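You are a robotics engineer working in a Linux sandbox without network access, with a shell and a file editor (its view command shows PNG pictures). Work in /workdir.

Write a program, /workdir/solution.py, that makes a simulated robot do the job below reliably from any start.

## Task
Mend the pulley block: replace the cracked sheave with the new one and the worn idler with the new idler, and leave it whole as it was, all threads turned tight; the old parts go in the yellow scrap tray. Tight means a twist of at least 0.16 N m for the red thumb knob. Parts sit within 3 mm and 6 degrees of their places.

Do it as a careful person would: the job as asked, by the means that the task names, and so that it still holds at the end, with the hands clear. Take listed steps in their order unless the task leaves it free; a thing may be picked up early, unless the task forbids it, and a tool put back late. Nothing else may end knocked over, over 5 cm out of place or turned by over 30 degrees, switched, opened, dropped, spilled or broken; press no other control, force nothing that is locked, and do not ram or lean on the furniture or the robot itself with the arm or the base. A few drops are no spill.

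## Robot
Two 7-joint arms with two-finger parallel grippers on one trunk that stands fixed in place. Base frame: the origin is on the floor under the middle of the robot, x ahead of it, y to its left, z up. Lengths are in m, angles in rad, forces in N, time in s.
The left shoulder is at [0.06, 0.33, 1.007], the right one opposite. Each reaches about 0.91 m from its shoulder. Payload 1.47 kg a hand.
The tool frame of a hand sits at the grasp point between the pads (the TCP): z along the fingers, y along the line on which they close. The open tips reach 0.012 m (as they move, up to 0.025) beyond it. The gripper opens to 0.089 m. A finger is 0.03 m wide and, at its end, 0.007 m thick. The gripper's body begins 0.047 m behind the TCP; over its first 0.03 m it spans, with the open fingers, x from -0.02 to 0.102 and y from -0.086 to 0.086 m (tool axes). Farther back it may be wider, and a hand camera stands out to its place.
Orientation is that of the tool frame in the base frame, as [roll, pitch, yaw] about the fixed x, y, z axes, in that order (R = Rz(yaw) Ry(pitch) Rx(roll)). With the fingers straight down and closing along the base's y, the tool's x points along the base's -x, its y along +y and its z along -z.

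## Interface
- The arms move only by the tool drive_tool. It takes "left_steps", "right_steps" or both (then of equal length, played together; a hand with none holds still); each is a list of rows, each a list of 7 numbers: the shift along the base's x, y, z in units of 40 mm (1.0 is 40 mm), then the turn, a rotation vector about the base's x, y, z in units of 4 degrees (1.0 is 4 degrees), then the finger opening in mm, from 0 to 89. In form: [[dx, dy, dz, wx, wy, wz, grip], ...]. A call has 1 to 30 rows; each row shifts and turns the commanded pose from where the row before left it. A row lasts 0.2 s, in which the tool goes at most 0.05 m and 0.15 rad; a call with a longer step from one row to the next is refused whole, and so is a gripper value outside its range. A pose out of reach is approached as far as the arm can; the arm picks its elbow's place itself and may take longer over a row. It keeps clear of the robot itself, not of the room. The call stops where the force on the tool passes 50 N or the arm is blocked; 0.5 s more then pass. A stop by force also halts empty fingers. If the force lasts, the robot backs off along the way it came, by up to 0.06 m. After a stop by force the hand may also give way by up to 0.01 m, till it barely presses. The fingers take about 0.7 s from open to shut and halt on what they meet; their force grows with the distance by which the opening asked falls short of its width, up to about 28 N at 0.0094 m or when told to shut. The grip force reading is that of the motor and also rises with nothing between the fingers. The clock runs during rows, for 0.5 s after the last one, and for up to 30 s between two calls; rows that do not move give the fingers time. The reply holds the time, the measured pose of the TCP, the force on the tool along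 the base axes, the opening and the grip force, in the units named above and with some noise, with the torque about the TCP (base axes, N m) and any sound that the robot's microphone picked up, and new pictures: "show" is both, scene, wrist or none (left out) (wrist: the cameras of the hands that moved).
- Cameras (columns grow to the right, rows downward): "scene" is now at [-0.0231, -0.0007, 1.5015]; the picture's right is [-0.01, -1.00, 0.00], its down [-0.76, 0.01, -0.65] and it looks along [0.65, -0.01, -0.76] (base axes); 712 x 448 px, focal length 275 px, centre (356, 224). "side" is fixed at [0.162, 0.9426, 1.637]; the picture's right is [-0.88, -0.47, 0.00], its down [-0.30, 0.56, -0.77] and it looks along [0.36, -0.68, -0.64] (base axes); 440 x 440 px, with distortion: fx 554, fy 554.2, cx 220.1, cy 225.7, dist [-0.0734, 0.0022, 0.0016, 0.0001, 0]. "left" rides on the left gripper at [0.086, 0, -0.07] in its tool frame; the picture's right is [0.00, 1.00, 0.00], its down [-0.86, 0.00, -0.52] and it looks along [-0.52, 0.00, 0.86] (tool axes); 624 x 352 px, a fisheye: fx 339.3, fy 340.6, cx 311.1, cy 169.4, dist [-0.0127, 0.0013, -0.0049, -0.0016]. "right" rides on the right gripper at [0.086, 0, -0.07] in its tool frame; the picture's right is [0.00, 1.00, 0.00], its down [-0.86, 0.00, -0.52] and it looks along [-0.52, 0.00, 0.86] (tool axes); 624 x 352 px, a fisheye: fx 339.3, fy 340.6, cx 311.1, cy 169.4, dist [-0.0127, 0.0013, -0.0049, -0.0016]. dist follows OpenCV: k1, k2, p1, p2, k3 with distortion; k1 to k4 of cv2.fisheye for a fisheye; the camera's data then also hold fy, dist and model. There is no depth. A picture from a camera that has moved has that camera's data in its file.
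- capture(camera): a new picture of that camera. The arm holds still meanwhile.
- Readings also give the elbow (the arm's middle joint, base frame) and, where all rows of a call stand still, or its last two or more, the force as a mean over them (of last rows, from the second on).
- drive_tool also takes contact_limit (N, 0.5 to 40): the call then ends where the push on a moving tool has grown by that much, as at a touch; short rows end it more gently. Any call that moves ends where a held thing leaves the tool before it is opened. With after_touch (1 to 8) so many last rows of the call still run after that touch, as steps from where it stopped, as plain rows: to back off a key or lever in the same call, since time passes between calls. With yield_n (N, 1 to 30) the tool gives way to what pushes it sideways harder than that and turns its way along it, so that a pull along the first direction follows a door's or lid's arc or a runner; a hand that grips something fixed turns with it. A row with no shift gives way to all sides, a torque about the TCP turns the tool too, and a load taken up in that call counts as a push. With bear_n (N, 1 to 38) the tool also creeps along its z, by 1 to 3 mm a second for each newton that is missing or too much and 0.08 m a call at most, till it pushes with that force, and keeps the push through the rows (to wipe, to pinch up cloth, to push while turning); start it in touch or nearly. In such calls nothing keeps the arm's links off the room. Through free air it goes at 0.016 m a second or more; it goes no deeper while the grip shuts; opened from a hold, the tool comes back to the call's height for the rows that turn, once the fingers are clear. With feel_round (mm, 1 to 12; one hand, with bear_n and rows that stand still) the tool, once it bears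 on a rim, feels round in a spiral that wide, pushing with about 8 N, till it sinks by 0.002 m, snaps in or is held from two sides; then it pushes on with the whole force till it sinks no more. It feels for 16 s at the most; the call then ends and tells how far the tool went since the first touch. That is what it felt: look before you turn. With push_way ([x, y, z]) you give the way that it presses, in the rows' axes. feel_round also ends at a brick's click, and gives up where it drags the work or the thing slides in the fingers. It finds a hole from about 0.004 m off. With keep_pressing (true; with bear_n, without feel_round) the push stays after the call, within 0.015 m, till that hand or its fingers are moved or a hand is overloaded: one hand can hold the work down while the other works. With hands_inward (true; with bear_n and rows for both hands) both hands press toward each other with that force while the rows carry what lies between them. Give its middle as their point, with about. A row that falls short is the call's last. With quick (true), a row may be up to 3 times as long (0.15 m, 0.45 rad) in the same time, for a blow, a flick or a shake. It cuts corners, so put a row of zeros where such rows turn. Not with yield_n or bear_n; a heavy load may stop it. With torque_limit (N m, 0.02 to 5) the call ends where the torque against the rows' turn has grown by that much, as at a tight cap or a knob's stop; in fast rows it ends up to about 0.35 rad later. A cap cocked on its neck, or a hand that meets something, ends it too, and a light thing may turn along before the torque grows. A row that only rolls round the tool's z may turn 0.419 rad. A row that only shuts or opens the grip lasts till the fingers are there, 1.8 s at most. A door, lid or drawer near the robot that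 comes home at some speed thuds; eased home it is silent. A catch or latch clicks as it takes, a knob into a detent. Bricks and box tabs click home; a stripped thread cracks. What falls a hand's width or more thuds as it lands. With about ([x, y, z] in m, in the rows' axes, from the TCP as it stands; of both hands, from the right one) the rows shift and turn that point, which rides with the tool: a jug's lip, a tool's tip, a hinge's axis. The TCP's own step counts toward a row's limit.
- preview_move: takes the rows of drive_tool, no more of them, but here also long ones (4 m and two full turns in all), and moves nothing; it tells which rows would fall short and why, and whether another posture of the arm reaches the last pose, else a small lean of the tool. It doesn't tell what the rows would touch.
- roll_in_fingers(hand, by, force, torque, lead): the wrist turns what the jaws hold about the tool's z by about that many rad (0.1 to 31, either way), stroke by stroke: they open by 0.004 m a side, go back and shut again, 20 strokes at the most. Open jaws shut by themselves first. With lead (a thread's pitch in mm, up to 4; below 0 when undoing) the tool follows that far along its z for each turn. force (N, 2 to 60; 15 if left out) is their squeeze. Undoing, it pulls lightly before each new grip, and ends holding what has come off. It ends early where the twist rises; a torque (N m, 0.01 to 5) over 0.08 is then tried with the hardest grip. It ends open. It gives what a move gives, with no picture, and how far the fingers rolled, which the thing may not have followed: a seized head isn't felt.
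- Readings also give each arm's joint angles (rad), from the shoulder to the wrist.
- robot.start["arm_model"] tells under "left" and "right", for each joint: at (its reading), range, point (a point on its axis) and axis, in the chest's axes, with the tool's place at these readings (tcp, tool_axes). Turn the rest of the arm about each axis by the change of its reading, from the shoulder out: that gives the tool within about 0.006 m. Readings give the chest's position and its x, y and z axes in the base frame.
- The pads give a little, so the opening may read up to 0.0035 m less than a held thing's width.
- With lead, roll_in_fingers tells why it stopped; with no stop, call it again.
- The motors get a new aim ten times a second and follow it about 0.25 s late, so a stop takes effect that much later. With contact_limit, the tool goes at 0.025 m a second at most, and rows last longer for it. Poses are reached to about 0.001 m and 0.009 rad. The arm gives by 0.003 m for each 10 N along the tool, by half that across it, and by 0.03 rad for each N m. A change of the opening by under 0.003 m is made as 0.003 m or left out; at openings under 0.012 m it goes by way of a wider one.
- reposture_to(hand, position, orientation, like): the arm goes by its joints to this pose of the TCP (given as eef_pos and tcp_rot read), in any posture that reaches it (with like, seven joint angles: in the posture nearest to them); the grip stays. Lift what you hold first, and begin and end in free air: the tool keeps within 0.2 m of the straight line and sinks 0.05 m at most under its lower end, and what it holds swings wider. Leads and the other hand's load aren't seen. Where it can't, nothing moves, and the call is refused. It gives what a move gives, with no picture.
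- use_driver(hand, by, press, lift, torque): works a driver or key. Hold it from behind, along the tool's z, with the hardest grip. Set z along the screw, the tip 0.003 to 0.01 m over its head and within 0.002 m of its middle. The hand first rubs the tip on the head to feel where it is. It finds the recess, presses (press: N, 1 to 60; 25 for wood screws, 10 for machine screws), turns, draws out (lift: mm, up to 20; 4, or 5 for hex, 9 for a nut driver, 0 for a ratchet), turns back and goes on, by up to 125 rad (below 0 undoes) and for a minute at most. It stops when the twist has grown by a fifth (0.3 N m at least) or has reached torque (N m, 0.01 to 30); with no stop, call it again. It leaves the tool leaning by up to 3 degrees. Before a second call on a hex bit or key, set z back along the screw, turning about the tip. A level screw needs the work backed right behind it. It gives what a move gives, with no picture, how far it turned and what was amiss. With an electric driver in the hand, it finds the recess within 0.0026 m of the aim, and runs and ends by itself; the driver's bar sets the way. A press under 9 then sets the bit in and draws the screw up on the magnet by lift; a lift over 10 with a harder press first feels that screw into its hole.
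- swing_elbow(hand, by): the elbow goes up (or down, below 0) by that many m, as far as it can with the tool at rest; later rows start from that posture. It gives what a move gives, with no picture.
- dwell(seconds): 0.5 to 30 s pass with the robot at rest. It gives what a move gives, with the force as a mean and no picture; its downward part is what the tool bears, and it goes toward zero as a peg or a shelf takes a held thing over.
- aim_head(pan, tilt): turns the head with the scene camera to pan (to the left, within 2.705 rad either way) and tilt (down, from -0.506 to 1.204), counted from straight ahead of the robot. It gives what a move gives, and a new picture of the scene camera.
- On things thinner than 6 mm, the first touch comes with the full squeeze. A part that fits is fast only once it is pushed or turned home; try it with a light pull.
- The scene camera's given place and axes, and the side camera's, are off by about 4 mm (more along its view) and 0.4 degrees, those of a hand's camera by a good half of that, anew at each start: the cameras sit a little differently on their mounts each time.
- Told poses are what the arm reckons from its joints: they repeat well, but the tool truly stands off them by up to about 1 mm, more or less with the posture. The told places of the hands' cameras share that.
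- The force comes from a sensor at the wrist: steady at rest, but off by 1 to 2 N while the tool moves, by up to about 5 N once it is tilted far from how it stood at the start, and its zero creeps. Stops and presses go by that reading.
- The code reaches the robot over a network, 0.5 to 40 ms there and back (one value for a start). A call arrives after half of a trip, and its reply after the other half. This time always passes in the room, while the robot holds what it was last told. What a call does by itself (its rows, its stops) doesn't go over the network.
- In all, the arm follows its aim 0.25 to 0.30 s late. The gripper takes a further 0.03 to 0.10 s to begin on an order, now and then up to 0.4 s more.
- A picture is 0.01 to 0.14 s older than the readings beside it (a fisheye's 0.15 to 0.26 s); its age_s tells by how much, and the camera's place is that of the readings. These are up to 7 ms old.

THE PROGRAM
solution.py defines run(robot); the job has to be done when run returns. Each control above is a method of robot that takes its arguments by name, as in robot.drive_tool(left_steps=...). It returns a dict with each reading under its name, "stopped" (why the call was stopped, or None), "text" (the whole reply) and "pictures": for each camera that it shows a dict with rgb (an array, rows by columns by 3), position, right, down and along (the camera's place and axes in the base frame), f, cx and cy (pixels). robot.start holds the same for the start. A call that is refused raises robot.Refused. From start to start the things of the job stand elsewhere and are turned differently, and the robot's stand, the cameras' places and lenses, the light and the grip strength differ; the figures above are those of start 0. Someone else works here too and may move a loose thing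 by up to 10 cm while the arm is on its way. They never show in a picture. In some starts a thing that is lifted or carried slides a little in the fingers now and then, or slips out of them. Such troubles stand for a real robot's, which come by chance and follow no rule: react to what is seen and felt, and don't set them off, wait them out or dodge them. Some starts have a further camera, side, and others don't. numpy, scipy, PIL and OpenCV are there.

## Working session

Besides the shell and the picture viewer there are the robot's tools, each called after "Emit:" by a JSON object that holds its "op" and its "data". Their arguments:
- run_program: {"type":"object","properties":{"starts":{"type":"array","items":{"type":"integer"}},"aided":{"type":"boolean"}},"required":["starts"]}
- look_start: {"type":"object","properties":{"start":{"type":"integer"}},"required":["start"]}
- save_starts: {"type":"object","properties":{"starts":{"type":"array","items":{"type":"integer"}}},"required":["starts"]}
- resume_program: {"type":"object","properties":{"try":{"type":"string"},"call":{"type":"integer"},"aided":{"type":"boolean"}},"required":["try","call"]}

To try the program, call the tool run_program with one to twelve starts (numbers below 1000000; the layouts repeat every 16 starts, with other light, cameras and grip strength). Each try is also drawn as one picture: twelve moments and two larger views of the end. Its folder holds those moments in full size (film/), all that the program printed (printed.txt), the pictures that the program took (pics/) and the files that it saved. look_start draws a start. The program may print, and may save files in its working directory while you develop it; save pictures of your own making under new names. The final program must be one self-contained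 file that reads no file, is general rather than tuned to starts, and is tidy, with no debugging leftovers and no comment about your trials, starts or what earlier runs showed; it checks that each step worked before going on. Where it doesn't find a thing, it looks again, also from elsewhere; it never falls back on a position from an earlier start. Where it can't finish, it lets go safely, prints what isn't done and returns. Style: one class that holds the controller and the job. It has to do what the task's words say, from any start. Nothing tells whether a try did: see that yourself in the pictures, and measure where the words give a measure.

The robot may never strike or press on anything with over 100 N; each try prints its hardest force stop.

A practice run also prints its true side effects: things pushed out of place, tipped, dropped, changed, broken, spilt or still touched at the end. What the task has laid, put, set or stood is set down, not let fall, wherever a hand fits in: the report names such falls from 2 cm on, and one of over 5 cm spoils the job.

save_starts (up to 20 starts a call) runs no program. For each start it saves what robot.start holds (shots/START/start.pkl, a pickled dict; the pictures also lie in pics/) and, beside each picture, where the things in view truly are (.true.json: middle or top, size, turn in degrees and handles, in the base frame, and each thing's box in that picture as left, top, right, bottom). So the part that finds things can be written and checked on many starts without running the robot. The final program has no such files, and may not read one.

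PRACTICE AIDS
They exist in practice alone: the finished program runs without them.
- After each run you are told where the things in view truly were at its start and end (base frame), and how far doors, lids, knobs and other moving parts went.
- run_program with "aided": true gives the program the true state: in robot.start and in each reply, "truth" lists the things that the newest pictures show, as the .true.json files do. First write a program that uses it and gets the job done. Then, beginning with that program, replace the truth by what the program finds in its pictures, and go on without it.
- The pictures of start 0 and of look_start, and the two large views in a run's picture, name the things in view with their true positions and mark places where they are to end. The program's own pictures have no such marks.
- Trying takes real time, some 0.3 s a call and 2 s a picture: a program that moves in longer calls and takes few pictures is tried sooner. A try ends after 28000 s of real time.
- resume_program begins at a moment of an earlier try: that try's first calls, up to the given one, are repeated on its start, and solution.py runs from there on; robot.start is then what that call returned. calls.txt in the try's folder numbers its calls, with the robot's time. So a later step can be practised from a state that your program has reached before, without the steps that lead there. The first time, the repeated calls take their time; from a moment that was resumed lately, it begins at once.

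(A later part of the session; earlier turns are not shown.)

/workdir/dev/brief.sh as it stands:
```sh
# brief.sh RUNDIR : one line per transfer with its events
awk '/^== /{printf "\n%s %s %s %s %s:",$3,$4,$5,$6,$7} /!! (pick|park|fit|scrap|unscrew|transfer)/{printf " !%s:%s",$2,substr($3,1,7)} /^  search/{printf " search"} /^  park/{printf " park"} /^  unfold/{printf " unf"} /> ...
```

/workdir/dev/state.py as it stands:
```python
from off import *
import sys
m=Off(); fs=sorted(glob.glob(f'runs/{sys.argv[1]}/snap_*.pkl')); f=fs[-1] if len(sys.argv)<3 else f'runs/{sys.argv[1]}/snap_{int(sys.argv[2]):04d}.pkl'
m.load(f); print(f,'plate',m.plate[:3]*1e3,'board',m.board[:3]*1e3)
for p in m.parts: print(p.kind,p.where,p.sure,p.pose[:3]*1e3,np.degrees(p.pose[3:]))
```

Emit:
{"op": "run_program", "data": {"starts": [4,7,8,9,10,11,12,13,14], "aided": true}}

```text
start 4: the program ran to its end; ended at 773 s after 540 calls; force stops 0; side effects: none; picture: runs/016_start4/film.png
truly, at the start (base frame, m): new sheave middle [0.549, 0.074, 0.781], turned -45.0 degrees; new idler middle [0.526, 0.218, 0.781], turned -156.0 degrees; cable keeper middle [0.62, -0.08, 0.806], turned -90.0 degrees; cover bar middle [0.62, -0.08, 0.83], turned -90.0 degrees; red thumb knob middle [0.62, -0.033, 0.845], turned -90.0 degrees; red thumb knob middle [0.62, -0.127, 0.845], turned -90.0 degrees; cracked sheave middle [0.62, -0.033, 0.806], turned -90.0 degrees; worn idler middle [0.62, -0.127, 0.806], turned -90.0 degrees; scrap top [0.61, -0.34, 0.776], turned -90.0 degrees; yellow scrap tray middle [0.61, -0.34, 0.784], turned -90.0 degrees; pulley bracket middle [0.62, -0.08, 0.809], turned -90.0 degrees; pulley board middle [0.65, -0.08, 0.766], turned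 -90.0 degrees
truly, at the end (base frame, m): brass spacer middle [0.621, -0.033, 0.82], turned -103.0 degrees; new sheave middle [0.62, -0.033, 0.806], turned -75.0 degrees; brass spacer middle [0.62, -0.127, 0.82], turned 103.0 degrees; new idler middle [0.62, -0.127, 0.806], turned -66.0 degrees; cable keeper middle [0.62, -0.08, 0.806], turned -90.0 degrees; cover bar middle [0.62, -0.08, 0.83], turned -90.0 degrees; red thumb knob middle [0.62, -0.033, 0.845], turned -59.0 degrees; red thumb knob middle [0.62, -0.127, 0.845], turned -171.0 degrees; cracked sheave middle [0.61, -0.369, 0.785], turned -90.0 degrees; worn idler middle [0.608, -0.311, 0.785], turned -70.0 degrees; scrap top [0.61, -0.34, 0.776], turned -90.0 degrees; yellow scrap tray middle [0.61, -0.34, 0.784], turned -90.0 degrees
truly, parts that move: check scale tare button slides from 0 (shut) to 2 (open) mm: -0 at the start, -0 to -0 on the way, -0 at the end
The pulley block is mended.

start 7: the program ran to its end; ended at 805 s after 552 calls; force stops 0; side effects: none; picture: runs/016_start7/film.png
truly, at the start (base frame, m): new sheave middle [0.609, 0.351, 0.781], turned -168.0 degrees; new idler middle [0.744, 0.37, 0.781], turned 27.0 degrees; cable keeper middle [0.67, 0.12, 0.806], turned -90.0 degrees; cover bar middle [0.67, 0.12, 0.83], turned -90.0 degrees; red thumb knob middle [0.67, 0.167, 0.845], turned -90.0 degrees; red thumb knob middle [0.67, 0.073, 0.845], turned -90.0 degrees; cracked sheave middle [0.67, 0.167, 0.806], turned -90.0 degrees; worn idler middle [0.67, 0.073, 0.806], turned -90.0 degrees; scrap top [0.66, -0.14, 0.776], turned -90.0 degrees; yellow scrap tray middle [0.66, -0.14, 0.784], turned -90.0 degrees
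truly, at the end (base frame, m): new sheave middle [0.67, 0.167, 0.806], turned 162.0 degrees; new idler middle [0.67, 0.073, 0.806], turned -163.0 degrees; cable keeper middle [0.67, 0.12, 0.806], turned -93.0 degrees; cover bar middle [0.671, 0.119, 0.83], turned -90.0 degrees; red thumb knob middle [0.67, 0.167, 0.845], turned 66.0 degrees; red thumb knob middle [0.67, 0.073, 0.845], turned 176.0 degrees; cracked sheave middle [0.661, -0.172, 0.785], turned -70.0 degrees; worn idler middle [0.661, -0.11, 0.785], turned -59.0 degrees; scrap top [0.66, -0.14, 0.776], turned -90.0 degrees
The pulley block is mended.

start 8: the program ran to its end; ended at 290 s after 190 calls; force stops 0; side effects: none; picture: runs/016_start8/film.png
truly, at the start (base frame, m): new sheave middle [0.681, 0.156, 0.781], turned -174.0 degrees; new idler middle [0.573, 0.204, 0.781], turned -40.0 degrees; cable keeper middle [0.67, -0.03, 0.806], turned -90.0 degrees; cover bar middle [0.67, -0.03, 0.83], turned -90.0 degrees; red thumb knob middle [0.67, 0.017, 0.845], turned -90.0 degrees; red thumb knob middle [0.67, -0.077, 0.845], turned -90.0 degrees; cracked sheave middle [0.67, 0.017, 0.806], turned -90.0 degrees; worn idler middle [0.67, -0.077, 0.806], turned -90.0 degrees; scrap top [0.66, -0.29, 0.776], turned -90.0 degrees; yellow scrap tray middle [0.66, -0.29, 0.784], turned -90.0 degrees; pulley bracket middle [0.67, -0.03, 0.809], turned -90.0 degrees; pulley board middle [0.7, -0.03, 0.766], turned -90.0 degrees
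truly, at the end (base frame, m): new sheave middle [0.681, 0.156, 0.781], turned -174.0 degrees; new idler middle [0.573, 0.204, 0.781], turned -40.0 degrees; cable keeper middle [0.67, -0.03, 0.806], turned -90.0 degrees; cover bar middle [0.67, -0.03, 0.83], turned -90.0 degrees; red thumb knob middle [0.635, 0.231, 0.782], turned 58.0 degrees; red thumb knob middle [0.67, -0.169, 0.782], turned -178.0 degrees; cracked sheave middle [0.67, 0.017, 0.806], turned -90.0 degrees; worn idler middle [0.67, -0.077, 0.806], turned -90.0 degrees; scrap top [0.66, -0.29, 0.776], turned -90.0 degrees
Stopped: no room to put the bar down. Not done: knob, knob, bar, spacer, spacer, old sheave, old idler, new sheave, new idler.

start 9: the program ran to its end; ended at 788 s after 522 calls; force stops 0; side effects: none; picture: runs/016_start9/film.png
truly, at the start (base frame, m): new sheave middle [0.553, 0.36, 0.781], turned -9.0 degrees; new idler middle [0.69, 0.192, 0.781], turned -121.0 degrees; cable keeper middle [0.62, 0.02, 0.806], turned -90.0 degrees; cover bar middle [0.62, 0.02, 0.83], turned -90.0 degrees; red thumb knob middle [0.62, 0.067, 0.845], turned -90.0 degrees; red thumb knob middle [0.62, -0.027, 0.845], turned -90.0 degrees; cracked sheave middle [0.62, 0.067, 0.806], turned -90.0 degrees; worn idler middle [0.62, -0.027, 0.806], turned -90.0 degrees; scrap top [0.61, -0.24, 0.776], turned -90.0 degrees; pulley bracket middle [0.62, 0.02, 0.809], turned -90.0 degrees; yellow scrap tray middle [0.61, -0.24, 0.784], turned -90.0 degrees; pulley board middle [0.65, 0.02, 0.766], turned -90.0 degrees
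truly, at the end (base frame, m): new sheave middle [0.621, 0.067, 0.806], turned -139.0 degrees; new idler middle [0.62, -0.027, 0.806], turned 29.0 degrees; cable keeper middle [0.621, 0.02, 0.806], turned -90.0 degrees; cover bar middle [0.621, 0.02, 0.83], turned -90.0 degrees; red thumb knob middle [0.621, 0.067, 0.845], turned 69.0 degrees; red thumb knob middle [0.62, -0.027, 0.845], turned 122.0 degrees; cracked sheave middle [0.611, -0.269, 0.785], turned -80.0 degrees; worn idler middle [0.607, -0.21, 0.785], turned -80.0 degrees; scrap top [0.61, -0.24, 0.776], turned -90.0 degrees
truly, parts that move: check scale tare button slides from 0 (shut) to 2 (open) mm: -0 at the start, -0 to -0 on the way, -0 at the end
The pulley block is mended.

start 10: the program ran to its end; ended at 766 s after 505 calls; force stops 0; side effects: none; picture: runs/016_start10/film.png
truly, at the start (base frame, m): new sheave middle [0.556, 0.311, 0.781], turned -11.0 degrees; brass spacer middle [0.62, -0.077, 0.791], turned -90.0 degrees; new idler middle [0.661, 0.246, 0.781], turned -134.0 degrees; cable keeper middle [0.62, -0.03, 0.806], turned -90.0 degrees; cover bar middle [0.62, -0.03, 0.83], turned -90.0 degrees; red thumb knob middle [0.62, 0.017, 0.845], turned -90.0 degrees; red thumb knob middle [0.62, -0.077, 0.845], turned -90.0 degrees; cracked sheave middle [0.62, 0.017, 0.806], turned -90.0 degrees; worn idler middle [0.62, -0.077, 0.806], turned -90.0 degrees; scrap top [0.61, -0.29, 0.776], turned -90.0 degrees; yellow scrap tray middle [0.61, -0.29, 0.784], turned -90.0 degrees; pulley bracket middle [0.62, -0.03, 0.809], turned -90.0 degrees; pulley board middle [0.65, -0.03, 0.766], turned -90.0 degrees
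truly, at the end (base frame, m): new sheave middle [0.62, 0.017, 0.806], turned -40.0 degrees; brass spacer middle [0.62, -0.077, 0.791], turned -90.0 degrees; new idler middle [0.62, -0.077, 0.806], turned -85.0 degrees; cable keeper middle [0.62, -0.03, 0.806], turned -90.0 degrees; cover bar middle [0.621, -0.03, 0.83], turned -90.0 degrees; red thumb knob middle [0.62, 0.017, 0.845], turned 102.0 degrees; red thumb knob middle [0.62, -0.077, 0.845], turned -60.0 degrees; cracked sheave middle [0.611, -0.32, 0.785], turned -90.0 degrees; worn idler middle [0.611, -0.26, 0.785], turned -74.0 degrees; scrap top [0.61, -0.29, 0.776], turned -90.0 degrees
truly, parts that move: check scale tare button slides from 0 (shut) to 2 (open) mm: -0 at the start, -0 to -0 on the way, -0 at the end
The pulley block is mended.

start 11: the program ran to its end; ended at 1027 s after 738 calls; force stops 0; side effects: none; picture: runs/016_start11/film.png
truly, at the start (base frame, m): new sheave middle [0.735, 0.287, 0.781], turned -102.0 degrees; new idler middle [0.643, 0.387, 0.781], turned 97.0 degrees; cable keeper middle [0.67, 0.07, 0.806], turned -90.0 degrees; cover bar middle [0.67, 0.07, 0.83], turned -90.0 degrees; red thumb knob middle [0.67, 0.117, 0.845], turned -90.0 degrees; red thumb knob middle [0.67, 0.023, 0.845], turned -90.0 degrees; cracked sheave middle [0.67, 0.117, 0.806], turned -90.0 degrees; worn idler middle [0.67, 0.023, 0.806], turned -90.0 degrees; scrap top [0.66, -0.19, 0.776], turned -90.0 degrees; yellow scrap tray middle [0.66, -0.19, 0.784], turned -90.0 degrees
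truly, at the end (base frame, m): new sheave middle [0.67, 0.117, 0.806], turned -132.0 degrees; new idler middle [0.668, 0.023, 0.806], turned -114.0 degrees; cable keeper middle [0.669, 0.07, 0.806], turned -91.0 degrees; cover bar middle [0.668, 0.071, 0.83], turned -90.0 degrees; red thumb knob middle [0.669, 0.117, 0.845], turned -40.0 degrees; red thumb knob middle [0.671, 0.226, 0.786], turned 105.0 degrees; cracked sheave middle [0.66, -0.161, 0.785], turned -71.0 degrees; worn idler middle [0.661, -0.222, 0.785], turned -81.0 degrees; scrap top [0.66, -0.19, 0.776], turned -90.0 degrees
truly, parts that move: check scale tare button slides from 0 (shut) to 2 (open) mm: -0 at the start, -0 to -0 on the way, -0 at the end
Stopped: the knob does not get to the pin. Not done: knob.

start 12: the program ran to its end; ended at 789 s after 547 calls; force stops 0; side effects: none; picture: runs/016_start12/film.png
truly, at the start (base frame, m): new sheave middle [0.589, 0.135, 0.781], turned -101.0 degrees; new idler middle [0.492, 0.244, 0.781], turned -111.0 degrees; cable keeper middle [0.57, -0.03, 0.806], turned -90.0 degrees; cover bar middle [0.57, -0.03, 0.83], turned -90.0 degrees; red thumb knob middle [0.57, 0.017, 0.845], turned -90.0 degrees; red thumb knob middle [0.57, -0.077, 0.845], turned -90.0 degrees; cracked sheave middle [0.57, 0.017, 0.806], turned -90.0 degrees; worn idler middle [0.57, -0.077, 0.806], turned -90.0 degrees; scrap top [0.56, -0.29, 0.776], turned -90.0 degrees; pulley bracket middle [0.57, -0.03, 0.809], turned -90.0 degrees; pulley board middle [0.6, -0.03, 0.766], turned -90.0 degrees; yellow scrap tray middle [0.56, -0.29, 0.784], turned -90.0 degrees
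truly, at the end (base frame, m): new sheave middle [0.57, 0.017, 0.806], turned -131.0 degrees; new idler middle [0.569, -0.077, 0.806], turned 41.0 degrees; cable keeper middle [0.57, -0.03, 0.806], turned -90.0 degrees; cover bar middle [0.57, -0.029, 0.83], turned -91.0 degrees; red thumb knob middle [0.57, 0.017, 0.845], turned 101.0 degrees; red thumb knob middle [0.569, -0.077, 0.845], turned -93.0 degrees; cracked sheave middle [0.56, -0.32, 0.785], turned -80.0 degrees; worn idler middle [0.56, -0.26, 0.785], turned -80.0 degrees; scrap top [0.56, -0.29, 0.776], turned -90.0 degrees; yellow scrap tray middle [0.56, -0.29, 0.784], turned -90.0 degrees
The pulley block is mended.

start 13: the program ran to its end; ended at 815 s after 566 calls; force stops 0; side effects: none; picture: runs/016_start13/film.png
truly, at the start (base frame, m): brass spacer middle [0.57, 0.017, 0.791], turned -90.0 degrees; brass spacer middle [0.57, 0.017, 0.82], turned -90.0 degrees; new sheave middle [0.658, 0.141, 0.781], turned 14.0 degrees; brass spacer middle [0.57, -0.077, 0.791], turned -90.0 degrees; brass spacer middle [0.57, -0.077, 0.82], turned -90.0 degrees; new idler middle [0.577, 0.248, 0.781], turned 87.0 degrees; cable keeper middle [0.57, -0.03, 0.806], turned -90.0 degrees; cover bar middle [0.57, -0.03, 0.83], turned -90.0 degrees; red thumb knob middle [0.57, 0.017, 0.845], turned -90.0 degrees; red thumb knob middle [0.57, -0.077, 0.845], turned -90.0 degrees; cracked sheave middle [0.57, 0.017, 0.806], turned -90.0 degrees; worn idler middle [0.57, -0.077, 0.806], turned -90.0 degrees; scrap top [0.56, -0.29, 0.776], turned -90.0 degrees; yellow scrap tray middle [0.56, -0.29, 0.784], turned -90.0 degrees; pulley bracket middle [0.57, -0.03, 0.809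], turned -90.0 degrees; pulley board middle [0.6, -0.03, 0.766], turned -90.0 degrees
truly, at the end (base frame, m): brass spacer middle [0.57, 0.017, 0.791], turned -90.0 degrees; brass spacer middle [0.57, 0.017, 0.82], turned -92.0 degrees; new sheave middle [0.57, 0.017, 0.806], turned -11.0 degrees; brass spacer middle [0.57, -0.077, 0.791], turned -90.0 degrees; brass spacer middle [0.57, -0.077, 0.82], turned -139.0 degrees; new idler middle [0.57, -0.077, 0.806], turned -123.0 degrees; cable keeper middle [0.57, -0.029, 0.806], turned -90.0 degrees; cover bar middle [0.571, -0.029, 0.83], turned -90.0 degrees; red thumb knob middle [0.57, 0.017, 0.845], turned 103.0 degrees; red thumb knob middle [0.57, -0.077, 0.845], turned -61.0 degrees; cracked sheave middle [0.56, -0.319, 0.785], turned -80.0 degrees; worn idler middle [0.558, -0.26, 0.785], turned -79.0 degrees; scrap top [0.56, -0.29, 0.776], turned -90.0 degrees; yellow scrap tray middle [0.56, -0.29, 0.784], turned -90.0 degrees
The pulley block is mended.

start 14: the program ran to its end; ended at 783 s after 536 calls; force stops 0; side effects: none; picture: runs/016_start14/film.png
truly, at the start (base frame, m): new sheave middle [0.586, 0.378, 0.781], turned -17.0 degrees; new idler middle [0.617, 0.281, 0.781], turned 19.0 degrees; cable keeper middle [0.57, 0.12, 0.806], turned -90.0 degrees; cover bar middle [0.57, 0.12, 0.83], turned -90.0 degrees; red thumb knob middle [0.57, 0.167, 0.845], turned -90.0 degrees; red thumb knob middle [0.57, 0.073, 0.845], turned -90.0 degrees; cracked sheave middle [0.57, 0.167, 0.806], turned -90.0 degrees; worn idler middle [0.57, 0.073, 0.806], turned -90.0 degrees; scrap top [0.56, -0.14, 0.776], turned -90.0 degrees; yellow scrap tray middle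 [0.56, -0.14, 0.784], turned -90.0 degrees; pulley bracket middle [0.57, 0.12, 0.809], turned -90.0 degrees; pulley board middle [0.6, 0.12, 0.766], turned -90.0 degrees
truly, at the end (base frame, m): new sheave middle [0.57, 0.167, 0.806], turned -46.0 degrees; new idler middle [0.57, 0.073, 0.806], turned 169.0 degrees; cable keeper middle [0.57, 0.12, 0.806], turned -90.0 degrees; cover bar middle [0.57, 0.119, 0.83], turned -90.0 degrees; red thumb knob middle [0.57, 0.167, 0.845], turned -112.0 degrees; red thumb knob middle [0.57, 0.073, 0.845], turned 143.0 degrees; cracked sheave middle [0.562, -0.17, 0.785], turned -110.0 degrees; worn idler middle [0.559, -0.111, 0.785], turned -80.0 degrees; scrap top [0.56, -0.14, 0.776], turned -90.0 degrees
The pulley block is mended.
```

```bash
cd /workdir; for s in 4 7 8 9 10 11 12 13 14; do echo "-- $s: $(sh dev/brief.sh 016_start$s | awk -F: 'NF>1 && $2 !~ /^( unf| park| search)*$/ || /recover/' | cut -c1-200)"; done; grep -c '^  recover' runs/016_start*/log.txt | tr '\n' ' '
```

```text
-- 4: knob pin t520  : search......
knob pin t660  :..
-- 7: knob pin t583  :...
knob pin t688  :..
-- 8: bar board t272  : park !parking_spot:Unfinis !park:Unfinis !transfer:Unfinis park !parking_spot:Unfinis !park:Unfinis
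-- 9: knob pin t545  :....
knob pin t655  : unf......
-- 10: spacer pin t448  :..
knob pin t527  : unf..
knob pin t645  : unf..
-- 11: bar board t276  : park !park:Slipped search
knob pin t529  :..
knob pin t644  : search park search park search park search park search park search park search park search park search park search park search park search park !transfer:Unfinis
-- 12: knob pin t542  : unf..
knob pin t665  : unf....
-- 13: knob pin t552  : unf...
knob pin t673  : unf......
-- 14: spacer pin t493  :.
knob pin t547  :..
knob pin t659  :..
runs/016_start10/log.txt:0 runs/016_start11/log.txt:1 runs/016_start12/log.txt:0 runs/016_start13/log.txt:0 runs/016_start14/log.txt:0 runs/016_start4/log.txt:0 runs/016_start7/log.txt:0 runs/016_start8/log.txt:0 runs/016_start9/log.txt:0 
```

```bash
cd /workdir; n=$(grep -n 'transfer knob pin' runs/016_start11/log.txt | tail -1 | cut -d: -f1); tail -n +$n runs/016_start11/log.txt | grep -v '^    #' | head -48 | cut -c1-160; echo; grep -v '^    #' runs/016_start8/log.txt | tail -22 | cut -c1-160
```

```text
== transfer knob pin t644
  pick knob pin t644
  > plan_pick left lean 0.0 yaw 166 cost 0.78 direct True
  > locate knob None
  search knob left t647
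  > locate knob None
  > locate knob at [614.2 295.9 778.8] rpy[-38.1  36.5  48.7] ERR [ 2.2 -9.1 16.8] tyaw 160.0 tilt 49 score 0.91
  > examine knob at [614.  296.7 778.4] rpy[-34.7  32.9  49.4] ERR [ 2.  -8.3 16.4] tyaw 160.0 tilt 49 sure True
  > plan_pick left lean 0.0 yaw 103 cost 5.84 direct False
  > locate knob at [613.7 296.6 778.4] rpy[-34.7  32.9  50.2] ERR [ 1.7 -8.4 16.4] tyaw 160.0 tilt 49 score 0.61
  > locate knob at [613.2 297.  778.4] rpy[-34.7  32.9  50. ] ERR [ 1.2 -8.  16.4] tyaw 160.0 tilt 49 score 0.50
  > close_in True
  > measure_grip knob at [611.4 304.4 775.1] rpy[ 0.  0. 50.] ERR [-0.6  0.4 12.1] tyaw 160.0 tilt 49 score 0.11 off [-0.4 -0.  28.8]
  lift_off left knob t669
  park knob t671
  > parking_spot [ 29.6 159. ] turn -0 yaw 140
  > measure_slide knob at [698.4 227.7 869.6] rpy[ 0.   0.  86.3] ERR [-0.6 -0.3 11.6] tyaw 196.0 tilt 49 score 0.13 off [-0.4 -0.  28.8]
  release loose t678
  > set_down True
  pick knob pin t680
  search knob left t680
  > locate knob None
  > locate knob at [706.3 221.7 776.6] rpy[-47.5 -17.8  33.8] ERR [ 6.3 -6.3 14.6] tyaw 197.0 tilt 49 score 0.88
  > examine knob at [705.8 222.7 778.2] rpy[-45.1 -16.2  33. ] ERR [ 5.8 -5.3 16.2] tyaw 197.0 tilt 49 sure True
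  > plan_pick left lean 0.0 yaw 303 cost 7.71 direct False
  > locate knob at [705.8 222.6 778.2] rpy[-45.1 -16.2  32.5] ERR [ 5.8 -5.4 16.2] tyaw 197.0 tilt 49 score 0.89
  > locate knob at [705.9 222.7 778.2] rpy[-45.1 -16.2  33.5] ERR [ 5.9 -5.3 16.2] tyaw 197.0 tilt 49 score 0.83
  > close_in True
  > measure_grip knob at [697.8 230.8 774.8] rpy[ 0.   0.  26.6] ERR [-3.2  1.8 11.8] tyaw 198.0 tilt 48 score 0.40 off [ 3.6 -0.  27.6]
  lift_off left knob t701
  park knob t703
  > parking_spot [ -0.4 159.1] turn -0 yaw 300
  > measure_slide knob at [668.1 228.1 871.9] rpy[ 0.   0.  23.5] ERR [-2.9  2.1 11.9] tyaw 195.0 tilt 49 score 0.34 off [ 3.6 -0.  27.6]
  release loose t710
  > set_down True
  pick knob pin t712
  search knob left t712
  > locate knob None
  > locate knob at [676.5 219.5 778.3] rpy[-50.7 -16.1  30.2] ERR [ 5.5 -6.5 16.3] tyaw 194.0 tilt 51 score 0.91
  > examine knob at [676.2 220.4 779.7] rpy[-48.5 -14.2  30.5] ERR [ 5.2 -5.6 17.7] tyaw 194.0 tilt 51 sure True
  > plan_pick left lean 0.0 yaw 300 cost 7.34 direct False
  > locate knob at [675.9 219.8 779.7] rpy[-48.5 -14.2  28.8] ERR [ 4.9 -6.2 17.7] tyaw 194.0 tilt 51 score 0.91
  > locate knob at [675.4 220.6 779.7] rpy[-48.5 -14.2  28.4] ERR [ 4.4 -5.4 17.7] tyaw 194.0 tilt 51 score 0.88
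  > close_in True
  > measure_grip knob at [668.1 229.9 775.9] rpy[ 0.   0.  21.5] ERR [-3.9  2.9 11.9] tyaw 199.0 tilt 50 score 0.40 off [ 4.2 -0.5 28.4]
  lift_off left knob t735
  park knob t736
  > parking_spot [ -0.4 159.1] turn -0 yaw 300

  lift_off right knob t258
  park knob t260
  > parking_spot [  -0.2 -139. ] turn 0 yaw -250
  > measure_slide knob at [ 669.5 -169.8  871.5] rpy[   0.     0.  2035.6] ERR [-0.5  0.2  0.5] tyaw -88.0 tilt 1 score 0.68 off [ 0.4  0.1 28.5]
  release loose t269
  > set_down True
== transfer bar board t272
  pick bar board t272
  > plan_pick right lean 0.0 yaw -270 cost 0.84 direct True
  > follow_plate plate at [670.2 -30.2 772.1] rpy[0.  0.  0.1] ERR [ 0.2 -0.2  0.1] tyaw 0.0 tilt 0 score 0.82
  > close_in True
  lift_off right bar t278
  park bar t281
  !! parking_spot Unfinished('no room to put the bar down')
  !! park Unfinished('no room to put the bar down')
  !! transfer Unfinished('no room to put the bar down')
  lift_off right bar t281
  park bar t281
  !! parking_spot Unfinished('no room to put the bar down')
  !! park Unfinished('no room to put the bar down')
  release loose t284
END t 290.0
```

```bash
cd /workdir; python3 dev/state.py 016_start8 | cut -c1-120; grep -A12 'recover bar' runs/016_start11/log.txt | grep -v '^    #' | cut -c1-150 | head -8; grep -B4 'recover bar' runs/016_start11/log.txt | cut -c1-200; ls runs/016_start8/film | head -20; cat dev/t9.py | head -50
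```

```text
runs/016_start8/snap_0180.pkl plate [670.13 -30.2  772.1 ] board [699.9  -29.24 772.1 ]
knob loose True [634.77 230.8  772.1 ] [   0.     0.  2344.3]
knob loose True [ 670.16 -169.31  772.1 ] [   0.      0.   2035.57]
bar pin True [670.63 -29.02 772.1 ] [0.   0.   0.05]
spacer pin True [670.63 -29.02 772.1 ] [0.   0.   0.05]
spacer pin True [670.63 -29.02 772.1 ] [0.   0.   0.05]
old sheave pin True [670.63 -29.02 772.1 ] [0.   0.   0.05]
old idler pin True [670.63 -29.02 772.1 ] [0.   0.   0.05]
new sheave loose False [674.9  153.26 772.1 ] [0. 0. 0.]
new idler loose False [559.9  198.26 772.1 ] [0. 0. 0.]
tray loose False [ 658.4  -290.74  772.1 ] [0. 0. 0.]
  recover bar board t287
  search bar left t288
  > locate bar at [691.5 321.5 771.4] rpy[  0.    0.  -55.2] ERR [ 0.5 -0.5 -0.6] tyaw -55.0 tilt 180 score 0.96
  > examine bar at [691.4 321.6 771.4] rpy[  0.    0.  -55.2] ERR [ 0.4 -0.4 -0.6] tyaw -55.0 tilt 180 sure True
  park bar t284
  > parking_spot [ 80.3 298.3] turn -90 yaw 181
    #185 t287 l n16 d[ 79.3 298.2   0.4] w-89 g0 -> [731.4 302.7 899.6] F [ 0.3  0.2 -0.1] Tz 0.01 W0.0 J [ 0.4  0.9 -0.7  0.1] stopped in row 11 (left hand): the held thing left the tool; the command
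  !! park Slipped()
  recover bar board t287
00_0s.png
01_16s.png
02_41s.png
03_58s.png
04_77s.png
05_93s.png
06_119s.png
07_142s.png
08_171s.png
09_204s.png
10_253s.png
11_290s.png
from off import *
import json,sys
class R:
    Refused=KeyError
    def __init__(s,d): s.start=d
    def capture(s,camera): return s.start
    def aim_head(s,**k): return {}
for s in map(int,sys.argv[1:]):
    d=pickle.load(open(f'shots/{s}/start.pkl','rb')); m=PulleyMender(R(d)); m.rest=lambda h:None
    t=time.time()
    try: m.survey()
    except Unfinished as e: print(s,e); continue
    print('START',s,m.plate[:3],m.board[:3]-m.plate[:3],m.tray.pose[:2]-m.plate[:2],[p.pose[:2] for p in m.parts[-3:-1]],'%.1fs'%(time.time()-t))
    o=[]
    for kinds,goal in ((('knob','bar','spacer'),'board'),(('old idler','old sheave'),'tray'),(('new idler','new sheave','spacer','bar','knob'),'pin')):
        for p in m.named(*kinds):
            t=time.time(); pl=m.plan_pick(p,goal); m.busy=pl.hand
            m.held=SimpleNamespace(hand=pl.hand,lean=pl.lean,turn=m.pose_of(p)[5]-pl.yaw,part=p)
            if goal=='board': pose,yaw=m.parking_spot(p,[]); p.where='loose'; c=0
            else: c,pose,yaw=m.best_delivery(pl.hand,p,goal,pl.lean,m.held.turn); p.where=goal
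            if pose is None: o.append(f'{p.kind} RELAY'); continue
            p.pose=pose; p.spot=m.own_axes(m.tray.pose,pose)
            o.append(f'{p.kind[-6:]} {pl.hand[0]}{pl.lean or ""} y{np.degrees(pl.yaw):.0f} c{pl.cost:.1f}>{((pose-m.plate)[:2]*1e3).round().astype(int)} y{np.degrees(yaw):.0f}'+(f' T{np.degrees(pose[5]):.0f}' if p.kind=='bar' else '')+(f' {time.time()-t:.1f}s' if time.time()-t>1 else ''))
    print('  ',' | '.join(o))
```

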